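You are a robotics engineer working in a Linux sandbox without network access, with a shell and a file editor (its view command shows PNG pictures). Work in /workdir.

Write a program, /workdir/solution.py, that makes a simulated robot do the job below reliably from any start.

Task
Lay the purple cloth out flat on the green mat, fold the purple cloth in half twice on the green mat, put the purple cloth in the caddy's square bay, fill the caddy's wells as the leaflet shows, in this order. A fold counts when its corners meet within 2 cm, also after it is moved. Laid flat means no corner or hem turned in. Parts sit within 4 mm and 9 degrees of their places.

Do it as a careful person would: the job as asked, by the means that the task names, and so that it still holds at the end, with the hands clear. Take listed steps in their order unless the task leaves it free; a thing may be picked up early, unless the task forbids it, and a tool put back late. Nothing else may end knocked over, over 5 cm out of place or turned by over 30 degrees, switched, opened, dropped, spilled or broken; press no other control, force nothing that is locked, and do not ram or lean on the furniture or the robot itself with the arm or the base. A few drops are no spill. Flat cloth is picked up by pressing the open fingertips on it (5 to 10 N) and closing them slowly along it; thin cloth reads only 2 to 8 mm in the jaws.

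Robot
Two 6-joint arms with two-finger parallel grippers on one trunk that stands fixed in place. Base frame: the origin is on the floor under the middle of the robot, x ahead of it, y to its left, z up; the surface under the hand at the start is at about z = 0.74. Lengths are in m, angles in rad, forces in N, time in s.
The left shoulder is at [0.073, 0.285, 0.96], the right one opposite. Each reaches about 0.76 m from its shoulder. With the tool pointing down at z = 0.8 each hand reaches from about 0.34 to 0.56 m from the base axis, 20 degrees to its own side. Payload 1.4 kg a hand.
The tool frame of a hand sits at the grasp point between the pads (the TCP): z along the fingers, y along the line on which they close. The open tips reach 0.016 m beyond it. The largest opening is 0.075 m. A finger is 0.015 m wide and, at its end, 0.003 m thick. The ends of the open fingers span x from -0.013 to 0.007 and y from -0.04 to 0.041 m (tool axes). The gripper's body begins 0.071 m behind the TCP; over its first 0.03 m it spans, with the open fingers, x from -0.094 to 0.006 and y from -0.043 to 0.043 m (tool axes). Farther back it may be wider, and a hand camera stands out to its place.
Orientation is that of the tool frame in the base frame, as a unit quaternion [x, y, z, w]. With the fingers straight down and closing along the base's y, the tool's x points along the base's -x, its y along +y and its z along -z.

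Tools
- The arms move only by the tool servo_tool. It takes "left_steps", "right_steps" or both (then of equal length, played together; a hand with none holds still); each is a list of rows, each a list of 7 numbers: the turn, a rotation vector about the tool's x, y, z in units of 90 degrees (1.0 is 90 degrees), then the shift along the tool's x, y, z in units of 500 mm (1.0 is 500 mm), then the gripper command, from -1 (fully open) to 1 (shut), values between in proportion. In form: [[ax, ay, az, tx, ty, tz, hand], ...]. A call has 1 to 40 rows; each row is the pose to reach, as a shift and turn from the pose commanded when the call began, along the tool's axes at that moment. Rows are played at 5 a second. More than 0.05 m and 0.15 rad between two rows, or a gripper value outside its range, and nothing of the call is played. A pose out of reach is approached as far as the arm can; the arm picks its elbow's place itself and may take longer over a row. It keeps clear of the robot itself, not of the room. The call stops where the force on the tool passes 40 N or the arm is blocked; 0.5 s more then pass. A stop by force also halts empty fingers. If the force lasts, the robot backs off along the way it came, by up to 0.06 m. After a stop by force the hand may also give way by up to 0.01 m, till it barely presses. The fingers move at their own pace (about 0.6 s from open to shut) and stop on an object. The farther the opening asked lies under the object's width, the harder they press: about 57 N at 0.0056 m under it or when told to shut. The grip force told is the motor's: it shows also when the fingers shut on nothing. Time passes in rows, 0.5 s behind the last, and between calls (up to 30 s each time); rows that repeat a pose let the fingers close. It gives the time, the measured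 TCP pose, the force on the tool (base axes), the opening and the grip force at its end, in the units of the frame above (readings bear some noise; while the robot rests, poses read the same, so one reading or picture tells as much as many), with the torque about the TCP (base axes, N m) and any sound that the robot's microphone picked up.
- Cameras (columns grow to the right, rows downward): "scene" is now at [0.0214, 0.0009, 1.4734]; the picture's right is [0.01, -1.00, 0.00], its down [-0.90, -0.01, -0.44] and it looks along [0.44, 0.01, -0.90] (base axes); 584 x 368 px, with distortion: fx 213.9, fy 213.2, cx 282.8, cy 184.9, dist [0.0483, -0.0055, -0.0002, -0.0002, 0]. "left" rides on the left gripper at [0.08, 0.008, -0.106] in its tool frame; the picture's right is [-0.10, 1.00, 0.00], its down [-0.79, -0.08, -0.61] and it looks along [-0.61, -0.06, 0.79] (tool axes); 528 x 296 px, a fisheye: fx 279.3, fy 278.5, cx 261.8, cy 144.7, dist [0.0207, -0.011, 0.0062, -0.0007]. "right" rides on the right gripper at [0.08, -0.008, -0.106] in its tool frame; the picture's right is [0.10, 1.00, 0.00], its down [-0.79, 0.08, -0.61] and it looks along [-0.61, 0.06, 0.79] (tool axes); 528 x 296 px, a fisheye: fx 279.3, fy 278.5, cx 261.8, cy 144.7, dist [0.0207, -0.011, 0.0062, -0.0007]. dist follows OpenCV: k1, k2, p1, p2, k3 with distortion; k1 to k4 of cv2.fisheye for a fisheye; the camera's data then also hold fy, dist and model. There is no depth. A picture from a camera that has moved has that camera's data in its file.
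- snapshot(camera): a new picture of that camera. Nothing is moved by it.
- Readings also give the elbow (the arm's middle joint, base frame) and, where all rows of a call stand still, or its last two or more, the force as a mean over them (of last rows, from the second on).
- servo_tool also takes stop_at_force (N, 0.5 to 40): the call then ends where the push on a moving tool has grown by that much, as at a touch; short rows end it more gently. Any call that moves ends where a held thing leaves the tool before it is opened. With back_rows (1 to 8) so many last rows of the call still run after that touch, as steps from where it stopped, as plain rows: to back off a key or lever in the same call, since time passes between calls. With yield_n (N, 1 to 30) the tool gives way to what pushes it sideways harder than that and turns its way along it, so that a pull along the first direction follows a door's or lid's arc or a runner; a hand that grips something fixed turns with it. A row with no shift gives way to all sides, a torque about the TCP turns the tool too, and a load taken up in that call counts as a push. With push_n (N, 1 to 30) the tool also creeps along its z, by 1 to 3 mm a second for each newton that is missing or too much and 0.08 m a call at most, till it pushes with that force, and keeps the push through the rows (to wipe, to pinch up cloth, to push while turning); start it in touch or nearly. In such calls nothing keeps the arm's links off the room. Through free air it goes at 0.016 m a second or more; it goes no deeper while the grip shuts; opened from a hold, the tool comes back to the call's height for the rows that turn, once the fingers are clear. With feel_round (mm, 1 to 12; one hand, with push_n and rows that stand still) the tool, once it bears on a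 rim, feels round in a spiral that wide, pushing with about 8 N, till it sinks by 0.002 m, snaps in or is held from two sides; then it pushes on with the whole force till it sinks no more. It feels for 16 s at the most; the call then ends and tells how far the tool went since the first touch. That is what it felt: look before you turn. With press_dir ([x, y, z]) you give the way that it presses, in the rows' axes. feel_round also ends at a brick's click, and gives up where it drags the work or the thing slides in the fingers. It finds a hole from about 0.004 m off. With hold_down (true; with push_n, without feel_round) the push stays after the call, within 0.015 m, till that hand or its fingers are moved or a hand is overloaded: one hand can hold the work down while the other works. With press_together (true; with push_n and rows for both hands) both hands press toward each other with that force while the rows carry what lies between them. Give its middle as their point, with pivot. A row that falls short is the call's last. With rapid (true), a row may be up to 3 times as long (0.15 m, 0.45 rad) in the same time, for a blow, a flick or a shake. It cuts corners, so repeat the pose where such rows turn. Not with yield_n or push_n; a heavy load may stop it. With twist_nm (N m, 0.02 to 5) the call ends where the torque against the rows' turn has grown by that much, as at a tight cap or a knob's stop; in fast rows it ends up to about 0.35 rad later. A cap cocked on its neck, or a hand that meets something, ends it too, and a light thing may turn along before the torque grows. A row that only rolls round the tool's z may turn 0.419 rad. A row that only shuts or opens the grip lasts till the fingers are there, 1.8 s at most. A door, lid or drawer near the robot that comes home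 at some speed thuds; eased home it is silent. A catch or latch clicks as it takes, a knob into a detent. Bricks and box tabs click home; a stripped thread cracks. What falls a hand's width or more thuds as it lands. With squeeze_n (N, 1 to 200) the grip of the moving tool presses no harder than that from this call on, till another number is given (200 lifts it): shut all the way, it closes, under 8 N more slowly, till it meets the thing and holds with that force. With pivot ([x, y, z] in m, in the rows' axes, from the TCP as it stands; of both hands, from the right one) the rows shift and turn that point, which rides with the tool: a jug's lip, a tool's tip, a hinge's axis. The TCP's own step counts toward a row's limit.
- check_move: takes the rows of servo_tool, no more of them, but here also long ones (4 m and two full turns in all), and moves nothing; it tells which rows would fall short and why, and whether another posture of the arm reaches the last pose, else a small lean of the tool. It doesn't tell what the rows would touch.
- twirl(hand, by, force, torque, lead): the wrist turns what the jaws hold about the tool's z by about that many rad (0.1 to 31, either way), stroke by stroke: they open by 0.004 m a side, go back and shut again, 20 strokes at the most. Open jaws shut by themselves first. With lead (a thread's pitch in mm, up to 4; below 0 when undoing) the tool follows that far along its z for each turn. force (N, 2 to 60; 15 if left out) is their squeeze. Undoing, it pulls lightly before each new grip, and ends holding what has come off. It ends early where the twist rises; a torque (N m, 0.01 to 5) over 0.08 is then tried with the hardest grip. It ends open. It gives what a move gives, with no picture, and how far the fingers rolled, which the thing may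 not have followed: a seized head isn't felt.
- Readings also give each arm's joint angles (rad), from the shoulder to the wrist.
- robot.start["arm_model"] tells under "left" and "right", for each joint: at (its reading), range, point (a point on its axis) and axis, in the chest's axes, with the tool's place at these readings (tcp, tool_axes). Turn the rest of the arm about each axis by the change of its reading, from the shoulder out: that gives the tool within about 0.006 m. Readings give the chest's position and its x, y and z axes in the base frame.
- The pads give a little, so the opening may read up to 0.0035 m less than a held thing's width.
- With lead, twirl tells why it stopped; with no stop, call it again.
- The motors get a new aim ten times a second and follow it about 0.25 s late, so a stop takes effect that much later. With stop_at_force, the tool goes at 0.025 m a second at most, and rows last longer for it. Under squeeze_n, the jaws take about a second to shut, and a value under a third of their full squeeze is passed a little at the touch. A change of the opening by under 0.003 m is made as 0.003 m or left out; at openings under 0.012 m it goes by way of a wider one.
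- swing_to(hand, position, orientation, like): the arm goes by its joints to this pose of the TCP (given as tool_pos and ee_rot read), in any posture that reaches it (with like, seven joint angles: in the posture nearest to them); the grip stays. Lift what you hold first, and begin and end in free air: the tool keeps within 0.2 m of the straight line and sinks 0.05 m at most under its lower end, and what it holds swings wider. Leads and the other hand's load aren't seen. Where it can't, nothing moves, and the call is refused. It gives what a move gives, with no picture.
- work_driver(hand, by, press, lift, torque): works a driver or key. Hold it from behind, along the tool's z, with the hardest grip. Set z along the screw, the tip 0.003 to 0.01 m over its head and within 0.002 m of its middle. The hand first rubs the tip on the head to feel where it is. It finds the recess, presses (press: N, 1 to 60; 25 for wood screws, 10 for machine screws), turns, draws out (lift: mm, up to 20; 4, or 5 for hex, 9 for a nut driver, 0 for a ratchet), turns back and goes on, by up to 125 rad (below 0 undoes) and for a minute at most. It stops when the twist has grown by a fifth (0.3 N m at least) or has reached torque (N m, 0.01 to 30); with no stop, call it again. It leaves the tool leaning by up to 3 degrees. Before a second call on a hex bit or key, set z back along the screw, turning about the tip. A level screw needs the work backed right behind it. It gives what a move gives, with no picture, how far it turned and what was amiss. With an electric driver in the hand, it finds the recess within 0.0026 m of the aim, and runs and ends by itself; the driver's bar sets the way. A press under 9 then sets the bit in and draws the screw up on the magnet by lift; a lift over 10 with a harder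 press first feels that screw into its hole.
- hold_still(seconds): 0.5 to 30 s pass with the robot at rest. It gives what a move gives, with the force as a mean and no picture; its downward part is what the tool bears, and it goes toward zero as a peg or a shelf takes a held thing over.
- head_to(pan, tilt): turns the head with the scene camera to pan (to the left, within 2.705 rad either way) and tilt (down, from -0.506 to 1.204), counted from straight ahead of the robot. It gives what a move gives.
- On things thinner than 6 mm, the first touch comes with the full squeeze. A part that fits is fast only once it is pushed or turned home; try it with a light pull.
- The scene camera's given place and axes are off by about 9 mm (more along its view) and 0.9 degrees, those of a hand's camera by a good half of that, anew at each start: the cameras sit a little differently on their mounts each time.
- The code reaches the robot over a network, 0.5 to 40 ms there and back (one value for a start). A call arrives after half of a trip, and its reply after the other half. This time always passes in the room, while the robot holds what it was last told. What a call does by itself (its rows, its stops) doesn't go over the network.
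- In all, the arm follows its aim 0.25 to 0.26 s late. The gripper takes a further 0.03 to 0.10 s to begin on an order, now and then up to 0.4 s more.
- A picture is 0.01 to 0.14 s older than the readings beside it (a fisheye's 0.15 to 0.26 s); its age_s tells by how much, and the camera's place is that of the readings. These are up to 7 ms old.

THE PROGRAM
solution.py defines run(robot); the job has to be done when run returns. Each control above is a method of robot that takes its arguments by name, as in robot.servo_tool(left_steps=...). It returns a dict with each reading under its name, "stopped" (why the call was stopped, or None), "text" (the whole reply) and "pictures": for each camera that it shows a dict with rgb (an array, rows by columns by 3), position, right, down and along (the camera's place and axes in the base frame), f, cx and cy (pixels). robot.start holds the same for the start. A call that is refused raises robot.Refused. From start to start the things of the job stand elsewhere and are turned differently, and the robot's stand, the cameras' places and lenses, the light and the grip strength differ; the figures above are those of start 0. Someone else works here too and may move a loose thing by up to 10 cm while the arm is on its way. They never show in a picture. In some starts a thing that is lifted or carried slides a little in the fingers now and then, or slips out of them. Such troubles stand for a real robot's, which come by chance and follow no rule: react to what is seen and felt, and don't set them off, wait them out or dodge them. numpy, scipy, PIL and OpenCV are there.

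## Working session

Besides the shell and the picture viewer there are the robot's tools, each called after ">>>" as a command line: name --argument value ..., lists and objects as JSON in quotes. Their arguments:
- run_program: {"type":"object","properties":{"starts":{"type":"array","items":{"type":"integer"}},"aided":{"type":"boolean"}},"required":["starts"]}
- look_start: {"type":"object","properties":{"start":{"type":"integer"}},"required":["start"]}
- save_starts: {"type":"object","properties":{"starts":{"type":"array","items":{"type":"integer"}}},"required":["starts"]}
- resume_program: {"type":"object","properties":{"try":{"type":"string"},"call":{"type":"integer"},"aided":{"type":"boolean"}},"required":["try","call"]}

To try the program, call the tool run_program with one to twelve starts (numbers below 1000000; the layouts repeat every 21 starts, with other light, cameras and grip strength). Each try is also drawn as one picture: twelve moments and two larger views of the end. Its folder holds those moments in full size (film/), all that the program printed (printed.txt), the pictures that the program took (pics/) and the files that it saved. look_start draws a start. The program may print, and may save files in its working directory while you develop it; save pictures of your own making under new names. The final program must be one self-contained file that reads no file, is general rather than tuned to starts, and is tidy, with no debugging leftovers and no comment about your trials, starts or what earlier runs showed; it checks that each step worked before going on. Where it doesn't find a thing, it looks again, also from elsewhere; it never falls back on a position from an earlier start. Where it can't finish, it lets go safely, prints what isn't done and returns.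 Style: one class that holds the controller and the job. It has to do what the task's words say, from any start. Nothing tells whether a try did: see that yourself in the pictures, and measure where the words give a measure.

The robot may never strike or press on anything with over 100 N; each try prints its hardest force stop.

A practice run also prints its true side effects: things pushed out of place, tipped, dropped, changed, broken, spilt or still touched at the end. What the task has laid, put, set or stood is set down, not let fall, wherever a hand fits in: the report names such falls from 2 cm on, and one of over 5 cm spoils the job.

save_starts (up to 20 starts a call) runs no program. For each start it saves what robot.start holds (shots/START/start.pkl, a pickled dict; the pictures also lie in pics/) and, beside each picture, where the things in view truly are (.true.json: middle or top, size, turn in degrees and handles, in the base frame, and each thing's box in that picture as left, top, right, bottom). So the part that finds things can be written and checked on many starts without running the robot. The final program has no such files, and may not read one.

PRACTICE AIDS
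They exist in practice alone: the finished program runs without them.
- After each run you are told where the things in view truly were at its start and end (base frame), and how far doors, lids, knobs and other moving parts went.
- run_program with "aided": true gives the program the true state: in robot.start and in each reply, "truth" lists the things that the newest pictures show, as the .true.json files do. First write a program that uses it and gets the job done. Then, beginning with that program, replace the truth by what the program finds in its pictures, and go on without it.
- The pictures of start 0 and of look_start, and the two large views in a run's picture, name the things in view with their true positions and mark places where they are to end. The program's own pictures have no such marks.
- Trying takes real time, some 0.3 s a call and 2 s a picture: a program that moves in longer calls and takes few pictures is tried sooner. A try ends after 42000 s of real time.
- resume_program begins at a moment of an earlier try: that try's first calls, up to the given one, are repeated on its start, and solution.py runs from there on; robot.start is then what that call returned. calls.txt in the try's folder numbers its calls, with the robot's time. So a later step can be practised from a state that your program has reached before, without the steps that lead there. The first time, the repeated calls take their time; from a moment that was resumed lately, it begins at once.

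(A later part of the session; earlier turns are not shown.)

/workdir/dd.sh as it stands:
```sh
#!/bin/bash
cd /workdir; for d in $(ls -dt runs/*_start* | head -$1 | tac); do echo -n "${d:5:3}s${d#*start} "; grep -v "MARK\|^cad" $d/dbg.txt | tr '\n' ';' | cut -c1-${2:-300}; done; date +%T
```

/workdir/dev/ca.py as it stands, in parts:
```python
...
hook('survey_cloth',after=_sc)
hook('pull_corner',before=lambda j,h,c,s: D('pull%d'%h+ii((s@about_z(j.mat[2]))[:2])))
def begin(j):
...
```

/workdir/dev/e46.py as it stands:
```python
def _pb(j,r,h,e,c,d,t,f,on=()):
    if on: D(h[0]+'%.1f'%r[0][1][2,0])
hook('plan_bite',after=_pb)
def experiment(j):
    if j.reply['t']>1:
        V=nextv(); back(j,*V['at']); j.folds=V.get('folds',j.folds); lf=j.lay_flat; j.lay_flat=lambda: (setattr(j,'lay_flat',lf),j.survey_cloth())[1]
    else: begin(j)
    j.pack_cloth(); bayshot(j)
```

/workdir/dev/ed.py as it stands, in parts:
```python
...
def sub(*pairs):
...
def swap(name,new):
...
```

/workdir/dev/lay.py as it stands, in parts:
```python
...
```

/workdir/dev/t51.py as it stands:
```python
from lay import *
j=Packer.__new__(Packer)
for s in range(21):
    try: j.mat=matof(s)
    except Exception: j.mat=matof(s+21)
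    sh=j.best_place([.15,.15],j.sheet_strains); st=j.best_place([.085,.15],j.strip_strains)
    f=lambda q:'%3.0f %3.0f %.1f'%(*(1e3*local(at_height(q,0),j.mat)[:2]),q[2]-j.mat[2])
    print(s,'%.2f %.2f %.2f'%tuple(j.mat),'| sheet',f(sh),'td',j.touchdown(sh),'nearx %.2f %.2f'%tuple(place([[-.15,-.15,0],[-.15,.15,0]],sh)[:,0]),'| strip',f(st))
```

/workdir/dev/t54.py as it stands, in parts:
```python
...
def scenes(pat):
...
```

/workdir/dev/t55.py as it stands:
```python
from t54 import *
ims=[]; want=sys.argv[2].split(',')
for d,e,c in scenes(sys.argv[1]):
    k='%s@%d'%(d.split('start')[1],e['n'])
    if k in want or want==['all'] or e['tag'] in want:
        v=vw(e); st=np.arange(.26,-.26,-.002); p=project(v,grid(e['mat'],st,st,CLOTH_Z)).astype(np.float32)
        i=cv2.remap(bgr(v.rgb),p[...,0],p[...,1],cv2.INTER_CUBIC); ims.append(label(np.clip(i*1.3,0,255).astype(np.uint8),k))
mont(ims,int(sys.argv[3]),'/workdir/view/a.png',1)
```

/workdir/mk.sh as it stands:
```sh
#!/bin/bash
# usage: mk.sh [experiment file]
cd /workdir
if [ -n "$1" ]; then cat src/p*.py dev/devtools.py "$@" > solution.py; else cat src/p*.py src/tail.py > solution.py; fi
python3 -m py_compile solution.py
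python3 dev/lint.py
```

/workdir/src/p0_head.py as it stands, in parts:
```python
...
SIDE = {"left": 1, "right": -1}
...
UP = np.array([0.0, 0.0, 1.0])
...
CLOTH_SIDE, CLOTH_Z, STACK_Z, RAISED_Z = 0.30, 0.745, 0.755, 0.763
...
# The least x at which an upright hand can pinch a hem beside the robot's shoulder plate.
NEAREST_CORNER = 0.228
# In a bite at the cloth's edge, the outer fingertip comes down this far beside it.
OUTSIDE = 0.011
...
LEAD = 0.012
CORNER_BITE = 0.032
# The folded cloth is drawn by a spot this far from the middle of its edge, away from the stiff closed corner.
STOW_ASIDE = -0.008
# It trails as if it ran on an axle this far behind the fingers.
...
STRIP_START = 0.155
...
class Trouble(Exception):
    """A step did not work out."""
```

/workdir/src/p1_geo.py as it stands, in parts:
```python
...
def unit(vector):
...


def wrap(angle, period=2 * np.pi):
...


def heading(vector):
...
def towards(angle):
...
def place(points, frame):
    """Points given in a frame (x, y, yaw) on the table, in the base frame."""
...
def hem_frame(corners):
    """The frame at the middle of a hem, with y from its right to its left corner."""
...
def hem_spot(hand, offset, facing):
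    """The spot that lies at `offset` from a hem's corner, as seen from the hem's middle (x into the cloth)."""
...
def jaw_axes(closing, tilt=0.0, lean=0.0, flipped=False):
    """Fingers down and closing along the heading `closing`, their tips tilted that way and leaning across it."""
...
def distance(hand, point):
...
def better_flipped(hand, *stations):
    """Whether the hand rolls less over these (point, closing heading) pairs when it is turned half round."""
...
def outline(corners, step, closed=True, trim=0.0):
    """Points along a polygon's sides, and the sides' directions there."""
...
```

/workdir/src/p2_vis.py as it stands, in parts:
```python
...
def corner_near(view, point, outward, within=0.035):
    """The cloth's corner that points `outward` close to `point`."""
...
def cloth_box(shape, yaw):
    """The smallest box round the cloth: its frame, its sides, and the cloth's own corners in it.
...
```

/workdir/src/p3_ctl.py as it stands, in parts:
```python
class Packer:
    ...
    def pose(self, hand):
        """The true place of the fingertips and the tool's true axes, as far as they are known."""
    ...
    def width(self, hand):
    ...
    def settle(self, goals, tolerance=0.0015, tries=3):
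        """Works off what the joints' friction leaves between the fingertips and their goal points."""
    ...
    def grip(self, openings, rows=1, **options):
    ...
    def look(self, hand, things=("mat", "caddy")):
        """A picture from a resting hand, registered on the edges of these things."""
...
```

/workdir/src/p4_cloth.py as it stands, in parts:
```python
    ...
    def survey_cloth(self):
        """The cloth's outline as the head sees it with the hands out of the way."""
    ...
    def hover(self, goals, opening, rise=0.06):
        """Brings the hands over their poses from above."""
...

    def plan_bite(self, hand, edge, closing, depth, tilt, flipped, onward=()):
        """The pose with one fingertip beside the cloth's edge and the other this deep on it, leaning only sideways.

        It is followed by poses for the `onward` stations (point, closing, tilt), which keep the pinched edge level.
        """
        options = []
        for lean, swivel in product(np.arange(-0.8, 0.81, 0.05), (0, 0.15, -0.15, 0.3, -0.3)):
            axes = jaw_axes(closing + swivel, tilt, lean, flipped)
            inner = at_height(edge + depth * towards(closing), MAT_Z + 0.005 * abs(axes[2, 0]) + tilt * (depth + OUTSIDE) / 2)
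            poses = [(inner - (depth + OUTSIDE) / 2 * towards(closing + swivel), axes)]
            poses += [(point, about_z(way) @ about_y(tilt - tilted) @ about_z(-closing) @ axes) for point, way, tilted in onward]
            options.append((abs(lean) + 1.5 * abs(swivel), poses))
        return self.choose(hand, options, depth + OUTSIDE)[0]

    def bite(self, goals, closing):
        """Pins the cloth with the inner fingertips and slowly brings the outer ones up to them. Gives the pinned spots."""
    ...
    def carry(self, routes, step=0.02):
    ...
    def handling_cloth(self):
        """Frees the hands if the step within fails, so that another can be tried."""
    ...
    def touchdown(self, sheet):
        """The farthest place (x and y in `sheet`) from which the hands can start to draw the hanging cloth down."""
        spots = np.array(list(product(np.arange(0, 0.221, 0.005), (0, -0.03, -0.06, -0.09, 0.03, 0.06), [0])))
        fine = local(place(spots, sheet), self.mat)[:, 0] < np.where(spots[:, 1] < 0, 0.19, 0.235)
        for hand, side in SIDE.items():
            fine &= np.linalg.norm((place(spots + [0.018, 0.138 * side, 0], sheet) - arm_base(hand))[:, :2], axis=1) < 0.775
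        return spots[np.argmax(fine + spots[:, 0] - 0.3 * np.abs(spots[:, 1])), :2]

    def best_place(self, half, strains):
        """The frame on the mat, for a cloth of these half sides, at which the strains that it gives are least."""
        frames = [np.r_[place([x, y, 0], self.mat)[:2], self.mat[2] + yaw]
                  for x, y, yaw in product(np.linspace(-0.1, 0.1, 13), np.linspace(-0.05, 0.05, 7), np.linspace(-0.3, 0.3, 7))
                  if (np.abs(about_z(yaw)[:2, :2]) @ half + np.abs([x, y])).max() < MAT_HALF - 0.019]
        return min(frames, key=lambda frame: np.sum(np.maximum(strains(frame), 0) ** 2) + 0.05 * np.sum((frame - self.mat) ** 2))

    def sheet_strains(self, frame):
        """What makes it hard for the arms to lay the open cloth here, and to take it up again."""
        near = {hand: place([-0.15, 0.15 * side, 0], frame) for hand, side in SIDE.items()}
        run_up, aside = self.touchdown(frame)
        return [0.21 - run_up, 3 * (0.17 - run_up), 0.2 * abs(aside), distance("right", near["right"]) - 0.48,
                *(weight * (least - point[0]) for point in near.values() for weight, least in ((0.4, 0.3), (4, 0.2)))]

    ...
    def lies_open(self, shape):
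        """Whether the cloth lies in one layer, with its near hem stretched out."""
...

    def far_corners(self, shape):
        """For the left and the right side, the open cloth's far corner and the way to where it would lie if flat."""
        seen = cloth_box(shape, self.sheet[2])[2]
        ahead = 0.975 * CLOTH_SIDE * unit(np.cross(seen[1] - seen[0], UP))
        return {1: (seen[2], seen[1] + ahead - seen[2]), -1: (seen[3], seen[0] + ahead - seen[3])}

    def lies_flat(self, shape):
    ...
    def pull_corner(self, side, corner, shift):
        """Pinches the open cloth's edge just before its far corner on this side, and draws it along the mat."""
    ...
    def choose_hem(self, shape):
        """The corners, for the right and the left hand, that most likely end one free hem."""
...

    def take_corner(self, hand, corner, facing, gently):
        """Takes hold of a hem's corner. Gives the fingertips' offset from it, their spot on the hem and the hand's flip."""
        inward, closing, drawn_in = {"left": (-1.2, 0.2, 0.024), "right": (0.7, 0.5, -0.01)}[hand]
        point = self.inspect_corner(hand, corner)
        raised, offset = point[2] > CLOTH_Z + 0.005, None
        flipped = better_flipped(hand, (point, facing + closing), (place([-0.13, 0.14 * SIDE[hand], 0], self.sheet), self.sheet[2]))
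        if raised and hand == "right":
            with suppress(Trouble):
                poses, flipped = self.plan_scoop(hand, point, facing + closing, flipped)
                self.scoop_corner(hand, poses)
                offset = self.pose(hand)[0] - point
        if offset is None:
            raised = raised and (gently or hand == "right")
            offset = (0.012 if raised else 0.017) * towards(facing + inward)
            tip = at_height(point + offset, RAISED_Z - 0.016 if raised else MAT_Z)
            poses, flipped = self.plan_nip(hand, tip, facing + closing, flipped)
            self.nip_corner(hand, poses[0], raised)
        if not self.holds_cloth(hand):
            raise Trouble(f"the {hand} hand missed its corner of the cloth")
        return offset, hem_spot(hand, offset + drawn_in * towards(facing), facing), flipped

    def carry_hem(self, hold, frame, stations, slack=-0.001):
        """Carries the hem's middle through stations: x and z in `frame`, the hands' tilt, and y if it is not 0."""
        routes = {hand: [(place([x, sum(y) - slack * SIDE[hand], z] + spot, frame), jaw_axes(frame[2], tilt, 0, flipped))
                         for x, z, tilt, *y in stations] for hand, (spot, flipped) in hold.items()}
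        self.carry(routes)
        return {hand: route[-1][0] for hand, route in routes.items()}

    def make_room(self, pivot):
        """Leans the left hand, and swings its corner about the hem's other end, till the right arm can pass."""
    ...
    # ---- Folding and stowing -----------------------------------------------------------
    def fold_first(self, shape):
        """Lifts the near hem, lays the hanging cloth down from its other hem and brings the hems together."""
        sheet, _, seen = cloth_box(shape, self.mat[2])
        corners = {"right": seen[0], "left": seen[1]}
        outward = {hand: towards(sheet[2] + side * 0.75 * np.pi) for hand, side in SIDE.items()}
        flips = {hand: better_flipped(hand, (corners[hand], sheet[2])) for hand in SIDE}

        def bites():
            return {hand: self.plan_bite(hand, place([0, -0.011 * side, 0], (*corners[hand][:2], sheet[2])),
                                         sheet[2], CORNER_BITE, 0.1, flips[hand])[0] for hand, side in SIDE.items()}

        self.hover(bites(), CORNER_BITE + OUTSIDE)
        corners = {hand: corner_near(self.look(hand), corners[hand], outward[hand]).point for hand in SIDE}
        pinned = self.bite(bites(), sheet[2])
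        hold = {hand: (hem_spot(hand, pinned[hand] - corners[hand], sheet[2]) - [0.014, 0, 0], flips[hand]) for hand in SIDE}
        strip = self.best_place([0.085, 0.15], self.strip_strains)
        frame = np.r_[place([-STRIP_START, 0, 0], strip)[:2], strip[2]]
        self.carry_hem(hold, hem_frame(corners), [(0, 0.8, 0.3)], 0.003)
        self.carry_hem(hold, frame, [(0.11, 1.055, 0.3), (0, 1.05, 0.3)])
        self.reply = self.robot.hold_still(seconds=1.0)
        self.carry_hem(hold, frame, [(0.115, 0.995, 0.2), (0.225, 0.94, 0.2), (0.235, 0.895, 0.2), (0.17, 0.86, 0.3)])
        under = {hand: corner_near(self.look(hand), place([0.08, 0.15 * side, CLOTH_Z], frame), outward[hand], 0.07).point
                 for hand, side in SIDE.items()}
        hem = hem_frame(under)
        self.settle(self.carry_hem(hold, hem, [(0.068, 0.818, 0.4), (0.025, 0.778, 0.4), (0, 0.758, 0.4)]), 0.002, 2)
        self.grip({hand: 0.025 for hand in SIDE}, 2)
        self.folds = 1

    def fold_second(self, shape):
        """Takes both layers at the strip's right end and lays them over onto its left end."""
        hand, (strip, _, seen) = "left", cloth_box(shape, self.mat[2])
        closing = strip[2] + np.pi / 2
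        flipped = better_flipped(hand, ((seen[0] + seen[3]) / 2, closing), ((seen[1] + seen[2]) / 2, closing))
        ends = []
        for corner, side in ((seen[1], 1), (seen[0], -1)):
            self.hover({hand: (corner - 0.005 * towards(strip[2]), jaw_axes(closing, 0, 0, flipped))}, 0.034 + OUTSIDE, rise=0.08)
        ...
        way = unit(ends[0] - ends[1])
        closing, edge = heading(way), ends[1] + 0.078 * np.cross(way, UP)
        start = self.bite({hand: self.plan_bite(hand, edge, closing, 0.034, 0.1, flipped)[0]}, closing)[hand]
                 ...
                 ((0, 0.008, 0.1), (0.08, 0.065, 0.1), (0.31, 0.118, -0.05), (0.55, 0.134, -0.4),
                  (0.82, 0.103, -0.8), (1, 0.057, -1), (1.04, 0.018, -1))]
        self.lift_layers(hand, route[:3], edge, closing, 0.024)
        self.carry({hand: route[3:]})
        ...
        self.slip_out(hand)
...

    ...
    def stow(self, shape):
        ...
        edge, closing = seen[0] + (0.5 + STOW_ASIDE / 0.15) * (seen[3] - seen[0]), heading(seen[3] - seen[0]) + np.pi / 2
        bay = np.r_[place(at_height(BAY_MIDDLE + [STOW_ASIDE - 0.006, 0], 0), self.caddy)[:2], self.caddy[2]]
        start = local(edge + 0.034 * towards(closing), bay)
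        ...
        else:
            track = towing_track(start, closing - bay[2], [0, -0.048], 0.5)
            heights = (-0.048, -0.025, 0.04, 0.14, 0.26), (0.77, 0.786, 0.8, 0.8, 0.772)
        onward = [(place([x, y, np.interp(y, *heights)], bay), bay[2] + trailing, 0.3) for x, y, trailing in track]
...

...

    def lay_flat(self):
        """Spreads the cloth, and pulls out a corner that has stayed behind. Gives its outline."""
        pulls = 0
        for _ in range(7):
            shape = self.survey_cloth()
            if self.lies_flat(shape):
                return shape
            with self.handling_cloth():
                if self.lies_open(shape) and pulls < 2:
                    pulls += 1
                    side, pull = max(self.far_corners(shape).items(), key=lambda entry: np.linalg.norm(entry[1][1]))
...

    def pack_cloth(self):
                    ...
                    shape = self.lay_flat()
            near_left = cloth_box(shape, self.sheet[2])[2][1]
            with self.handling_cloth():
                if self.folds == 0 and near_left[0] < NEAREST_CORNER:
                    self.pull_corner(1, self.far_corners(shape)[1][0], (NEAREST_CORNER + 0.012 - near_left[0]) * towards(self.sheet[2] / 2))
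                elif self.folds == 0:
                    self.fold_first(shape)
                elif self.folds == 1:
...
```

```bash
cd /workdir && cat > /tmp/x.py <<'EOF'
import sys; sys.path.insert(0,'dev')
from ed import *
sub("np.arange(0, 0.221, 0.005), (0, -0.03, -0.06, -0.09, 0.03, 0.06), [0]","np.arange(0, 0.221, 0.005), (0, -0.02, -0.04, 0.02, 0.04), [0]",
    "return spots[np.argmax(fine + spots[:, 0] - 0.3 * np.abs(spots[:, 1])), :2]","return spots[np.argmax(fine + np.minimum(spots[:, 0], 0.19) + 0.1 * spots[:, 0] - 0.3 * np.abs(spots[:, 1])), :2]",
    "np.linspace(-0.1, 0.1, 13), np.linspace(-0.05, 0.05, 7)","np.linspace(-0.11, 0.11, 21), np.linspace(-0.055, 0.055, 11)","MAT_HALF - 0.019","MAT_HALF - 0.0145",
    "[0.21 - run_up, 3 * (0.17 - run_up), 0.2 * abs(aside)","[0.21 - run_up, 3 * (0.17 - run_up), 0.5 * abs(aside)")
swap('far_corners','')
swap('pull_corner','''    def draw_away(self, shape):
        """Pulls the open cloth by a far corner till the near one is clear of the robot's body. Gives its outline."""
        for _ in range(2):
            sheet, _, seen = cloth_box(shape, self.sheet[2])
            side, near, far = min((1, seen[1], seen[2]), (-1, seen[0], seen[3]), key=lambda entry: entry[1][0])
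            if near[0] > NEAREST_CORNER:
                break
            edge, closing = far + 0.012 * unit(near - far), sheet[2] - side * np.pi / 2
            hand, shift = min(SIDE, key=lambda hand: distance(hand, edge)), (NEAREST_CORNER + 0.03 - near[0]) * towards(sheet[2] / 2)
            goal = {hand: self.plan_bite(hand, edge, closing, CORNER_BITE, 0.1, better_flipped(hand, (edge, closing)))[0]}
            self.hover(goal, CORNER_BITE + OUTSIDE)
            pinned, axes = self.bite(goal, closing)[hand], goal[hand][1]
            self.carry({hand: [(pinned + 0.015 * UP, axes), (pinned + 0.008 * UP + shift, axes)]}, 0.012)
            self.grip({hand: 0.025}, 2)
            shape = self.survey_cloth()
        return shape
''')
swap('spread','''    def take_free_hem(self, hem):
        """Takes the crumpled cloth by the ends of one hem. Gives how the hands hold it, and the hem's frame."""
        facing, hold, corners = heading(hem["left"].point - hem["right"].point) - np.pi / 2, {}, {}
        for hand in SIDE:
            offset, *hold[hand] = self.take_corner(hand, hem[hand], facing)
            if hand == "left":
                self.make_room(hem["right"].point)
            corners[hand] = self.pose(hand)[0] - offset
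        return hold, hem_frame(corners)

    def take_near_hem(self, shape):
        """Takes the open cloth by its near corners. Gives how the hands hold it, and the hem's frame."""
        sheet, _, seen = cloth_box(self.draw_away(shape), self.sheet[2])
        corners = {"right": seen[0], "left": seen[1]}
        facing = hem_frame(corners)[2]
        flips = {hand: better_flipped(hand, (corners[hand], facing)) for hand in SIDE}

        def bites():
            return {hand: self.plan_bite(hand, corners[hand] - 0.011 * towards(facing + side * np.pi / 2),
                                         facing, CORNER_BITE, 0.1, flips[hand])[0] for hand, side in SIDE.items()}

        self.hover(bites(), CORNER_BITE + OUTSIDE)
        corners = {hand: corner_near(self.look(hand), corners[hand], towards(facing + side * 0.75 * np.pi)).point
                   for hand, side in SIDE.items()}
        pinned = self.bite(bites(), facing)
        return {hand: (hem_spot(hand, pinned[hand] - corners[hand], facing) - [0.008, 0, 0], flips[hand]) for hand in SIDE}, hem_frame(corners)

    def spread(self, hold, start):
        """Lifts the cloth by one hem till it hangs open, and draws it down onto the mat."""
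        sheet = self.sheet
        start[2] = sheet[2] + wrap(start[2] - sheet[2])
        for gone, turned, z, tilt in ((0.15, 0.15, 0.86, 0.1), (0.5, 0.55, 0.97, 0.4), (1, 1, 1.07, 0.4)):
            self.carry_hem(hold, start + (sheet - start) * [gone, gone, turned], [(0, z, tilt)], 0.005)
        run_up, aside = self.touchdown(sheet)
        self.carry_hem(hold, sheet, [(run_up, 1.045, 0.8, aside)])
        self.reply = self.robot.hold_still(seconds=1.0)
        tips = self.carry_hem(hold, sheet, [(run_up - share * (run_up + 0.146), z, 0.8 - 0.4 * share, aside * max(1 - share / 0.8, 0))
                                            for share, z in ((0.3, 0.995), (0.57, 0.94), (0.79, 0.87), (0.92, 0.81), (1, 0.753))])
        self.settle({hand: tip + 0.008 * SIDE[hand] * towards(sheet[2] + np.pi / 2) for hand, tip in tips.items()}, 0.003, 1)
        self.grip({hand: 0.03 for hand in SIDE}, 3)
''')
swap('fold_first','''    def fold_first(self, hold, start):
        """Lifts the near hem, lays the hanging cloth down from its other hem and brings the hems together."""
        strip = self.best_place([0.085, 0.155], self.strip_strains)
        frame = np.r_[place([-STRIP_START, 0, 0], strip)[:2], strip[2]]
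        self.carry_hem(hold, start, [(0, 0.8, 0.3)], 0.003)
        self.carry_hem(hold, frame, [(0.11, 1.05, 0.3), (0, 1.045, 0.3)])
        self.reply = self.robot.hold_still(seconds=1.0)
        self.carry_hem(hold, frame, [(0.115, 0.99, 0.2), (0.225, 0.935, 0.2), (0.235, 0.89, 0.2), (0.17, 0.86, 0.3)])
        hem = hem_frame({hand: corner_near(self.look(hand), place([0.08, 0.15 * side, CLOTH_Z], frame),
                                           towards(frame[2] + side * 0.75 * np.pi), 0.07).point for hand, side in SIDE.items()})
        # Wide jaws hold a pleat, which unrolls towards the robot when they open.
        hold = {hand: (spot + [np.interp(self.width(hand), (0.003, 0.0043), (0, 0.01)), 0.005, 0], flipped)
                for hand, (spot, flipped) in hold.items()}
        self.settle(self.carry_hem(hold, hem, [(0.068, 0.818, 0.4), (0.025, 0.778, 0.4), (0, 0.758, 0.4)]), 0.002, 2)
        self.grip({hand: 0.025 for hand in SIDE}, 2)
        self.folds = 1
''')
sub("def take_corner(self, hand, corner, facing, gently)","def take_corner(self, hand, corner, facing)",
    '''            raised = raised and (gently or hand == "right")
''',"","ends[1] + 0.078 * np.cross(way, UP)","ends[1] + 0.058 * np.cross(way, UP)",
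    "(0.82, 0.103, -0.8), (1, 0.057, -1), (1.04, 0.018, -1))","(0.8, 0.1, -0.85), (0.97, 0.052, -1.1), (1.04, 0.018, -1.1))",
    "BAY_MIDDLE + [STOW_ASIDE - 0.006, 0]","BAY_MIDDLE + [STOW_ASIDE, 0]","[0, -0.048], 0.5)","[0, -0.042], 0.5)","(-0.048, -0.025, 0.04","(-0.042, -0.02, 0.04",
    "NEAREST_CORNER = 0.228","NEAREST_CORNER = 0.228")
swap('lay_flat','''    def lay_flat(self):
        """Spreads the cloth till it is seen to lie flat on the mat. Gives its outline."""
        for _ in range(7):
            shape = self.survey_cloth()
            if self.lies_flat(shape):
                return shape
            with self.handling_cloth():
                self.spread(*self.take_near_hem(shape) if self.lies_open(shape) else self.take_free_hem(self.choose_hem(shape)))
        raise Trouble("the cloth could not be laid flat")
''')
sub('''            near_left = cloth_box(shape, self.sheet[2])[2][1]
''','','''                if self.folds == 0 and near_left[0] < NEAREST_CORNER:
                    self.pull_corner(1, self.far_corners(shape)[1][0], (NEAREST_CORNER + 0.012 - near_left[0]) * towards(self.sheet[2] / 2))
                elif self.folds == 0:
                    self.fold_first(shape)''','''                if self.folds == 0:
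                    self.fold_first(*self.take_near_hem(shape))''')
EOF
python3 /tmp/x.py; sed -i "s/^hook('pull_corner'.*//" dev/ca.py; (cd dev; python3 t51.py | grep -E "^(0|3|5|7|9|14|17|19) "); ./mk.sh dev/cl.py dev/pa.py dev/ca.py dev/e46.py; grep -h '!' runs/099_start54/dbg.txt runs/099_start68/dbg.txt | head; grep -n -A12 "^def hand_points" src/*.py | cut -d- -f3-
```

```text
0 0.38 0.19 0.24 | sheet  33 -44 0.0 td [0.2 0. ] nearx 0.31 0.24 | strip  11  11 0.0
3 0.63 0.31 -0.12 | sheet -55 -55 0.0 td [ 0.175 -0.04 ] nearx 0.40 0.44 | strip -99 -55 0.0
5 0.48 0.32 0.22 | sheet -55 -55 0.0 td [0.19 0.  ] nearx 0.33 0.26 | strip -77 -55 0.0
7 0.44 0.38 0.23 | sheet -44 -55 0.0 td [ 0.185 -0.02 ] nearx 0.30 0.23 | strip -77 -55 0.0
9 0.34 0.35 0.55 | sheet  22 -22 -0.2 td [ 0.175 -0.04 ] nearx 0.28 0.17 | strip  33 -33 -0.3
14 0.56 0.34 0.02 | sheet -55 -55 0.0 td [ 0.19 -0.04] nearx 0.36 0.35 | strip -88 -55 0.0
17 0.57 0.38 -0.12 | sheet -55 -55 0.0 td [ 0.195 -0.04 ] nearx 0.35 0.38 | strip -88 -55 0.0
19 0.35 0.33 0.61 | sheet  22 -22 -0.2 td [ 0.16 -0.02] nearx 0.30 0.19 | strip  22 -33 -0.3
!82  l:meet the other ar
!83  l:meet the other ar
!84  l:meet the other ar
!89 6l held thing left too
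!115 7r held thing left too
!57  r:meet the other ar
!118 7r held thing left too
src/p1_geo.py:219:def hand_points(opening):
    """Points on the fingers, and on the rest of the hand with its camera, counted from the fingertips."""
    finger = outline(np.r_[FINGER, [[-0.06, 0.015, -0.06]]], 0.005)[0] + [0, opening / 2, 0]
    body = [outline([[x, -0.048, z], [x, 0.048, z], [back, 0.048, z], [back, -0.048, z]], 0.012)[0]
            for x, back, z in ((0.008, -0.094, -0.069), (-0.025, -0.06, -0.069), (0.01, -0.094, -0.1),
                               (0.01, -0.09, -0.135), (0, -0.085, -0.17), (0, -0.085, -0.21))]
    eye, lens = camera_on_tool("right", np.zeros(6))
    body += [outline([[-0.024, -0.022, z], [0.024, -0.022, z], [0.024, 0.022, z], [-0.024, 0.022, z]], 0.01)[0] @ lens.T + eye
             for z in (0.0, -0.015, -0.03)]
    return np.r_[finger, finger * [1, -1, 1]] - TIP, np.concatenate(body) - TIP


def gap_to_box(points, low, high):
```

```bash
cd /workdir && cat > /tmp/x.py <<'EOF'
import sys; sys.path.insert(0,'dev')
from ed import *
sub("def plan_bite(self, hand, edge, closing, depth, tilt, flipped, onward=()):","def plan_bite(self, hand, edge, closing, depth, tilt, flipped, onward=(), best_lean=0.0):",
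    "options.append((abs(lean) + 1.5 * abs(swivel), poses))","options.append((abs(lean - best_lean) + 1.5 * abs(swivel), poses))",
    """facing, CORNER_BITE, 0.1, flips[hand])[0] for hand, side in SIDE.items()}""","""facing, CORNER_BITE, 0.1, flips[hand], best_lean=SPLAY * side)[0] for hand, side in SIDE.items()}""",
    "jaw_axes(frame[2], tilt, 0, flipped))\n                         for x, z","jaw_axes(frame[2], tilt, SPLAY * SIDE[hand], flipped))\n                         for x, z",
    "CORNER_BITE = 0.032\n","CORNER_BITE = 0.032\nSPLAY = 0.1\n")
EOF
python3 /tmp/x.py; ./mk.sh dev/cl.py dev/pa.py dev/ca.py dev/e46.py
```

```text
(no output)
```

>>> run_program --starts '[54,55,56,57,59,61,62,63,66,68,70,72]' --aided true

```text
start 54: the program ran to its end; ended at 155 s after 84 calls; force stops 0; side effects: none; picture: runs/118_start54/film.png
truly, at the start (base frame, m): purple cloth middle [0.425, -0.22, 0.749], its own corners [[0.515, -0.279, 0.762], [0.247, -0.174, 0.766], [0.303, -0.184, 0.748], [0.593, -0.188, 0.743]], 43% lying open; green mat top [0.481, 0.069, 0.741], turned -91.0 degrees; caddy's square bay top [0.502, -0.41, 0.745], turned -91.0 degrees; wax tin middle [0.354, -0.432, 0.76], turned -89.0 degrees; chrome paste tin middle [0.328, -0.62, 0.76], turned 100.0 degrees; alloy polish bottle middle [0.352, -0.337, 0.782], turned -26.0 degrees; touch-up paint bottle middle [0.353, -0.501, 0.77], turned -58.0 degrees; visor spray bottle middle [0.258, -0.597, 0.785], turned 107.0 degrees; saddle soap bottle middle [0.259, -0.447, 0.78], turned 88.0 degrees; spoke brush middle [0.245, -0.385, 0.777], turned -16.0 degrees; caddy middle [0.501, -0.471, 0.755], turned -91.0 degrees
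truly, at the end (base frame, m):

start 55: the program ran to its end; ended at 144 s after 79 calls; force stops 0; side effects: none; picture: runs/118_start55/film.png
truly, at the start (base frame, m): purple cloth middle [0.466, -0.228, 0.749], its own corners [[0.565, -0.271, 0.762], [0.284, -0.21, 0.766], [0.341, -0.211, 0.748], [0.628, -0.17, 0.744]], 42% lying open; green mat top [0.499, 0.062, 0.741], turned -82.0 degrees; caddy's square bay top [0.593, -0.408, 0.745], turned -82.0 degrees; wax tin middle [0.367, -0.499, 0.76], turned 136.0 degrees; chrome paste tin middle [0.439, -0.627, 0.76], turned 69.0 degrees; alloy polish bottle middle [0.345, -0.366, 0.782], turned -81.0 degrees; touch-up paint bottle middle [0.451, -0.516, 0.77], turned -21.0 degrees; visor spray bottle middle [0.41, -0.563, 0.785], turned -87.0 degrees; saddle soap bottle middle [0.43, -0.404, 0.78], turned 171.0 degrees; spoke brush middle [0.334, -0.569, 0.777], turned 102.0 degrees
truly, at the end (base frame, m):

start 56: the program ran to its end; ended at 150 s after 79 calls; force stops 0; side effects: none; picture: runs/118_start56/film.png
truly, at the start (base frame, m): purple cloth middle [0.511, 0.047, 0.749], its own corners [[0.604, -0.008, 0.762], [0.332, 0.086, 0.766], [0.388, 0.079, 0.748], [0.678, 0.085, 0.743]], 43% lying open; green mat top [0.557, 0.338, 0.741], turned -89.0 degrees; caddy's square bay top [0.596, -0.14, 0.745], turned -89.0 degrees; wax tin middle [0.418, -0.08, 0.76], turned -17.0 degrees; chrome paste tin middle [0.442, -0.241, 0.76], turned 85.0 degrees; alloy polish bottle middle [0.447, -0.323, 0.782], turned -72.0 degrees; touch-up paint bottle middle [0.341, -0.212, 0.77], turned 87.0 degrees; visor spray bottle middle [0.353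, -0.359, 0.785], turned 80.0 degrees; saddle soap bottle middle [0.401, -0.165, 0.78], turned -20.0 degrees; spoke brush middle [0.331, -0.023, 0.777], turned 53.0 degrees; caddy middle [0.597, -0.201, 0.755], turned -89.0 degrees
truly, at the end (base frame, m):

start 57: the program ran to its end; ended at 157 s after 81 calls; force stops 0; side effects: none; picture: runs/118_start57/film.png
truly, at the start (base frame, m): purple cloth middle [0.52, 0.054, 0.749], its own corners [[0.604, -0.013, 0.762], [0.348, 0.118, 0.766], [0.402, 0.103, 0.748], [0.69, 0.069, 0.743]], 43% lying open; green mat top [0.606, 0.336, 0.741], turned -97.0 degrees; caddy's square bay top [0.577, -0.143, 0.745], turned -97.0 degrees; wax tin middle [0.334, -0.17, 0.76], turned -175.0 degrees; chrome paste tin middle [0.393, -0.343, 0.76], turned -31.0 degrees; alloy polish bottle middle [0.401, -0.262, 0.782], turned 119.0 degrees; touch-up paint bottle middle [0.326, -0.303, 0.77], turned -99.0 degrees; visor spray bottle middle [0.313, -0.243, 0.785], turned 140.0 degrees; saddle soap bottle middle [0.358, -0.074, 0.78], turned 42.0 degrees; spoke brush middle [0.417, -0.145, 0.777], turned -44.0 degrees; caddy middle [0.57, -0.203, 0.755], turned -97.0 degrees
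truly, at the end (base frame, m):

start 59: the program ran to its end; ended at 153 s after 83 calls; force stops 0; side effects: none; picture: runs/118_start59/film.png
truly, at the start (base frame, m): purple cloth middle [0.489, 0.094, 0.749], its own corners [[0.573, 0.027, 0.762], [0.317, 0.157, 0.766], [0.371, 0.142, 0.748], [0.659, 0.109, 0.743]], 43% lying open; green mat top [0.574, 0.376, 0.741], turned -97.0 degrees; caddy's square bay top [0.547, -0.103, 0.745], turned -97.0 degrees; wax tin middle [0.394, -0.046, 0.76], turned 115.0 degrees; chrome paste tin middle [0.305, -0.215, 0.76], turned 105.0 degrees; alloy polish bottle middle [0.362, -0.145, 0.782], turned 16.0 degrees; touch-up paint bottle middle [0.297, -0.124, 0.77], turned 53.0 degrees; visor spray bottle middle [0.376, -0.301, 0.785], turned -156.0 degrees; saddle soap bottle middle [0.306, -0.041, 0.78], turned -69.0 degrees; spoke brush middle [0.387, -0.24, 0.777], turned -69.0 degrees; caddy middle [0.54, -0.163, 0.755], turned -97.0 degrees
truly, at the end (base frame, m):

start 61: the program ran to its end; ended at 189 s after 108 calls; force stops 0; side effects: none; picture: runs/118_start61/film.png
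truly, at the start (base frame, m): purple cloth middle [0.477, 0.059, 0.749], its own corners [[0.584, 0.065, 0.762], [0.306, -0.009, 0.766], [0.357, 0.016, 0.748], [0.594, 0.184, 0.743]], 43% lying open; green mat top [0.352, 0.326, 0.741], turned -55.0 degrees; caddy's square bay top [0.651, -0.049, 0.745], turned -55.0 degrees; wax tin middle [0.549, -0.165, 0.76], turned -64.0 degrees; chrome paste tin middle [0.569, -0.356, 0.76], turned 127.0 degrees; alloy polish bottle middle [0.506, -0.255, 0.782], turned -2.0 degrees; touch-up paint bottle middle [0.423, -0.13, 0.77], turned 67.0 degrees; visor spray bottle middle [0.578, -0.227, 0.785], turned 84.0 degrees; saddle soap bottle middle [0.474, -0.201, 0.78], turned 53.0 degrees; spoke brush middle [0.474, -0.079, 0.777], turned 132.0 degrees
truly, at the end (base frame, m):

start 62: the program ran to its end; ended at 151 s after 85 calls; force stops 0; side effects: none; picture: runs/118_start62/film.png
truly, at the start (base frame, m): purple cloth middle [0.516, -0.191, 0.749], its own corners [[0.617, -0.229, 0.762], [0.333, -0.183, 0.766], [0.389, -0.181, 0.748], [0.674, -0.124, 0.743]], 43% lying open; green mat top [0.511, 0.104, 0.741], turned -79.0 degrees; caddy's square bay top [0.631, -0.36, 0.745], turned -79.0 degrees; wax tin middle [0.493, -0.434, 0.76], turned -71.0 degrees; chrome paste tin middle [0.487, -0.528, 0.76], turned -114.0 degrees; alloy polish bottle middle [0.471, -0.35, 0.782], turned 72.0 degrees; touch-up paint bottle middle [0.429, -0.458, 0.77], turned 133.0 degrees; visor spray bottle middle [0.402, -0.535, 0.785], turned 51.0 degrees; saddle soap bottle middle [0.359, -0.311, 0.78], turned 93.0 degrees; spoke brush middle [0.479, -0.604, 0.777], turned 114.0 degrees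; caddy middle [0.643, -0.42, 0.755], turned -79.0 degrees
truly, at the end (base frame, m):

start 63: the program ran to its end; ended at 151 s after 82 calls; force stops 0; side effects: none; picture: runs/118_start63/film.png
truly, at the start (base frame, m): purple cloth middle [0.394, -0.103, 0.749], its own corners [[0.497, -0.137, 0.762], [0.211, -0.103, 0.766], [0.267, -0.099, 0.748], [0.549, -0.03, 0.743]], 43% lying open; green mat top [0.376, 0.191, 0.741], turned -77.0 degrees; caddy's square bay top [0.517, -0.268, 0.745], turned -77.0 degrees; wax tin middle [0.316, -0.39, 0.76], turned 96.0 degrees; chrome paste tin middle [0.383, -0.455, 0.76], turned -109.0 degrees; alloy polish bottle middle [0.378, -0.337, 0.782], turned -143.0 degrees; touch-up paint bottle middle [0.245, -0.412, 0.77], turned -130.0 degrees; visor spray bottle middle [0.303, -0.475, 0.785], turned 6.0 degrees; saddle soap bottle middle [0.279, -0.329, 0.78], turned 141.0 degrees; spoke brush middle [0.241, -0.201, 0.777], turned -31.0 degrees; caddy middle [0.531, -0.327, 0.755], turned -77.0 degrees
truly, at the end (base frame, m):

start 66: the program ran to its end; ended at 154 s after 81 calls; force stops 0; side effects: none; picture: runs/118_start66/film.png
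truly, at the start (base frame, m): purple cloth middle [0.547, 0.027, 0.749], its own corners [[0.631, -0.041, 0.762], [0.375, 0.091, 0.766], [0.43, 0.075, 0.748], [0.718, 0.041, 0.743]], 43% lying open; green mat top [0.633, 0.309, 0.741], turned -97.0 degrees; caddy's square bay top [0.605, -0.17, 0.745], turned -97.0 degrees; wax tin middle [0.457, -0.186, 0.76], turned -97.0 degrees; chrome paste tin middle [0.376, -0.358, 0.76], turned -109.0 degrees; alloy polish bottle middle [0.419, -0.284, 0.782], turned -168.0 degrees; touch-up paint bottle middle [0.451, -0.083, 0.77], turned -45.0 degrees; visor spray bottle middle [0.367, -0.117, 0.785], turned 2.0 degrees; saddle soap bottle middle [0.354, -0.186, 0.78], turned 33.0 degrees; spoke brush middle [0.329, -0.271, 0.777], turned 82.0 degrees; caddy middle [0.598, -0.231, 0.755], turned -97.0 degrees
truly, at the end (base frame, m):

start 68: the program ran to its end; ended at 160 s after 84 calls; force stops 0; side effects: none; picture: runs/118_start68/film.png
truly, at the start (base frame, m): purple cloth middle [0.496, 0.03, 0.749], its own corners [[0.598, -0.005, 0.762], [0.313, 0.033, 0.766], [0.369, 0.037, 0.748], [0.652, 0.101, 0.743]], 43% lying open; green mat top [0.483, 0.324, 0.741], turned -77.0 degrees; caddy's square bay top [0.617, -0.136, 0.745], turned -77.0 degrees; wax tin middle [0.435, -0.325, 0.76], turned 78.0 degrees; chrome paste tin middle [0.519, -0.397, 0.76], turned 119.0 degrees; alloy polish bottle middle [0.332, -0.085, 0.782], turned -128.0 degrees; touch-up paint bottle middle [0.457, -0.171, 0.77], turned 120.0 degrees; visor spray bottle middle [0.402, -0.161, 0.785], turned -155.0 degrees; saddle soap bottle middle [0.453, -0.089, 0.78], turned -150.0 degrees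; spoke brush middle [0.43, -0.229, 0.777], turned -91.0 degrees
truly, at the end (base frame, m):

start 70: the program ran to its end; ended at 162 s after 94 calls; force stops 0; side effects: none; picture: runs/118_start70/film.png
truly, at the start (base frame, m): purple cloth middle [0.459, 0.081, 0.749], its own corners [[0.562, 0.047, 0.762], [0.276, 0.081, 0.766], [0.332, 0.086, 0.748], [0.614, 0.154, 0.743]], 43% lying open; green mat top [0.442, 0.375, 0.741], turned -77.0 degrees; caddy's square bay top [0.582, -0.084, 0.745], turned -77.0 degrees; wax tin middle [0.43, -0.119, 0.76], turned -78.0 degrees; chrome paste tin middle [0.496, -0.331, 0.76], turned -81.0 degrees; alloy polish bottle middle [0.392, -0.057, 0.782], turned 8.0 degrees; touch-up paint bottle middle [0.318, -0.111, 0.77], turned 51.0 degrees; visor spray bottle middle [0.422, -0.281, 0.785], turned -30.0 degrees; saddle soap bottle middle [0.37, -0.153, 0.78], turned 107.0 degrees; spoke brush middle [0.39, -0.361, 0.777], turned -106.0 degrees; caddy middle [0.596, -0.143, 0.755], turned -77.0 degrees
truly, at the end (base frame, m):

start 72: the program ran to its end; ended at 194 s after 112 calls; force stops 0; side effects: none; picture: runs/118_start72/film.png
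truly, at the start (base frame, m): purple cloth middle [0.444, 0.077, 0.749], its own corners [[0.552, 0.077, 0.762], [0.27, 0.02, 0.766], [0.322, 0.042, 0.748], [0.568, 0.195, 0.743]], 43% lying open; green mat top [0.335, 0.351, 0.741], turned -58.0 degrees; caddy's square bay top [0.612, -0.041, 0.745], turned -58.0 degrees; wax tin middle [0.456, -0.142, 0.76], turned 160.0 degrees; chrome paste tin middle [0.543, -0.28, 0.76], turned -63.0 degrees; alloy polish bottle middle [0.486, -0.214, 0.782], turned 154.0 degrees; touch-up paint bottle middle [0.546, -0.206, 0.77], turned -146.0 degrees; visor spray bottle middle [0.487, -0.337, 0.785], turned -43.0 degrees; saddle soap bottle middle [0.374, -0.101, 0.78], turned -163.0 degrees; spoke brush middle [0.415, -0.217, 0.777], turned 168.0 degrees
truly, at the end (base frame, m):
```

```bash
cd /workdir && ./dd.sh 12 420
```

```text
118s62 @80 open 0.99 s286;EXC TypeError("_pb() got an unexpected keyword argument 'best_lean'") ['experiment:2063', 'pack_cloth:1612', 'take_near_hem:1489', 'bites:1486'];
118s66 @76 open 0.98 s289;EXC TypeError("_pb() got an unexpected keyword argument 'best_lean'") ['experiment:2063', 'pack_cloth:1612', 'take_near_hem:1489', 'bites:1486'];
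118s57 @76 open 0.99 s292;EXC TypeError("_pb() got an unexpected keyword argument 'best_lean'") ['experiment:2063', 'pack_cloth:1612', 'take_near_hem:1489', 'bites:1486'];
118s55 @74 open 1.0 s290;EXC TypeError("_pb() got an unexpected keyword argument 'best_lean'") ['experiment:2063', 'pack_cloth:1612', 'take_near_hem:1489', 'bites:1486'];
118s59 @78 open 0.98 s285;EXC TypeError("_pb() got an unexpected keyword argument 'best_lean'") ['experiment:2063', 'pack_cloth:1612', 'take_near_hem:1489', 'bites:1486'];
118s68 !56  r:meet the other ar;@79 open 0.99 s293;EXC TypeError("_pb() got an unexpected keyword argument 'best_lean'") ['experiment:2063', 'pack_cloth:1612', 'take_near_hem:1489', 'bites:1486'];
118s56 @74 open 0.99 s294;EXC TypeError("_pb() got an unexpected keyword argument 'best_lean'") ['experiment:2063', 'pack_cloth:1612', 'take_near_hem:1489', 'bites:1486'];
118s54 @79 open 1.0 s285;EXC TypeError("_pb() got an unexpected keyword argument 'best_lean'") ['experiment:2063', 'pack_cloth:1612', 'take_near_hem:1489', 'bites:1486'];
118s70 @76 open 1.0 s286;@89 open 0.96 s284;EXC TypeError("_pb() got an unexpected keyword argument 'best_lean'") ['experiment:2063', 'pack_cloth:1612', 'take_near_hem:1489', 'bites:1486'];
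118s63 @77 open 0.98 s284;EXC TypeError("_pb() got an unexpected keyword argument 'best_lean'") ['experiment:2063', 'pack_cloth:1612', 'take_near_hem:1489', 'bites:1486'];
118s61 @76 open 0.99 s287;@89 open 0.95 s282 NOTFLAT;@103 open 0.94 s269 NOTFLAT;EXC TypeError("_pb() got an unexpected keyword argument 'best_lean'") ['experiment:2063', 'pack_cloth:1612', 'take_near_hem:1489', 'bites:1486'];
118s72 !14  l:meet the robot's ;@79 open 0.99 s285 NOTFLAT;@92 open 0.89 s248 NOTFLAT;@107 open 0.84 s218 NOTFLAT;EXC TypeError("_pb() got an unexpected keyword argument 'best_lean'") ['experiment:2063', 'pack_cloth:1604', 'lay_flat:1599', 'take_near_hem:1489', 'bites:1486'];
13:57:59
```

```bash
cd /workdir && sed -i 's/def _pb(j,r,h,e,c,d,t,f,on=()):/def _pb(j,r,h,e,c,d,t,f,on=(),**k):/' dev/e46.py; cd dev; python3 t55.py '118*' 70@76,70@89,61@76,61@89,61@103,72@79,72@92,72@107 4; python3 t54.py '118*72'; python3 - <<'EOF'
from t54 import *
for d,e,c in scenes('118*[67][12]'):
    if c['lies_open']>.8 and '62' not in d: print(d[-2:],e['n'],c['own_corners'][1],c['own_corners'][2])
EOF
```

```text
72 79 0.99 758 T285/283 S270/273 a0.95 m188 | 72 92 0.89 770 T248/267 S247/264 a0.85 m246 | 61 76 [0.173, 0.398, 0.747] [0.441, 0.521, 0.744]
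61 89 [0.222, 0.444, 0.745] [0.496, 0.522, 0.743]
61 103 [0.235, 0.454, 0.745] [0.517, 0.513, 0.743]
72 79 [0.167, 0.438, 0.745] [0.442, 0.539, 0.744]
72 92 [0.231, 0.492, 0.746] [0.526, 0.517, 0.743]
72 107 [0.26, 0.502, 0.746] [0.551, 0.486, 0.752]
```

View /workdir/view/a.png

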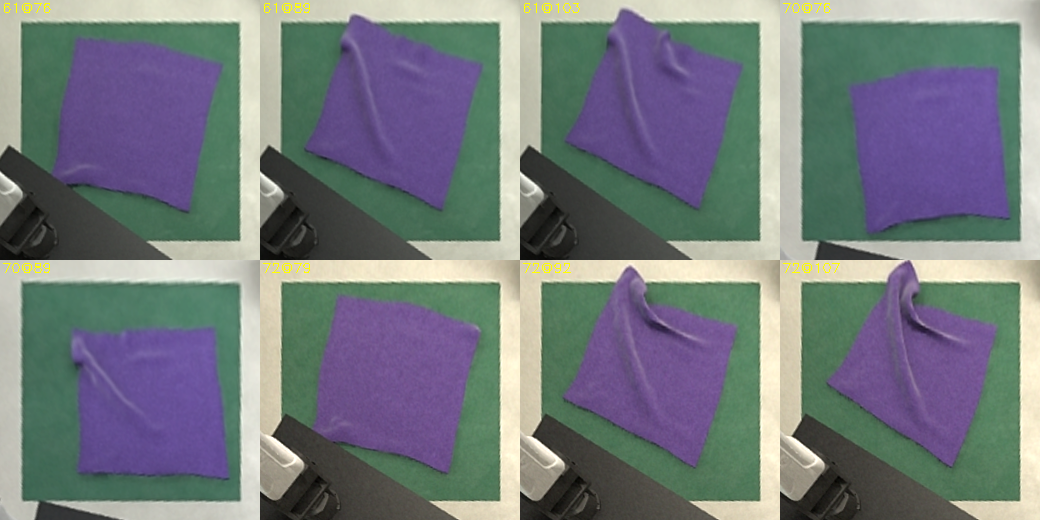

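```bash
cd /workdir && cat > /tmp/x.py <<'EOF'
import sys; sys.path.insert(0,'dev')
from ed import *
sub("NEAREST_CORNER = 0.228","NEAREST_CORNER = (0.28, 0.32, 0.39, 0.45), (0.22, 0.25, 0.25, 0.215)",
"""            if near[0] > NEAREST_CORNER:
""","""            lacking = np.interp(abs(near[1]), *NEAREST_CORNER) - near[0]
            if lacking < 0:
""","(NEAREST_CORNER + 0.03 - near[0]) * towards(sheet[2] / 2)","min(lacking + 0.035, 0.085) * towards(sheet[2] - 0.1 * side)",
"((0.4, 0.3), (4, 0.2))","((0.4, 0.3), (8, 0.2))")
EOF
python3 /tmp/x.py; (cd dev; python3 t51.py | grep -E "^(9|19) "); ./mk.sh dev/cl.py dev/pa.py dev/ca.py dev/e46.py; echo "[dict(at=('118_start62',80),folds=0)]" > dev/variant.txt
```

```text
9 0.34 0.35 0.55 | sheet  33 -33 -0.1 td [ 0.135 -0.02 ] nearx 0.31 0.18 | strip  33 -33 -0.3
19 0.35 0.33 0.61 | sheet  22 -22 -0.2 td [ 0.16 -0.02] nearx 0.30 0.19 | strip  22 -33 -0.3
```

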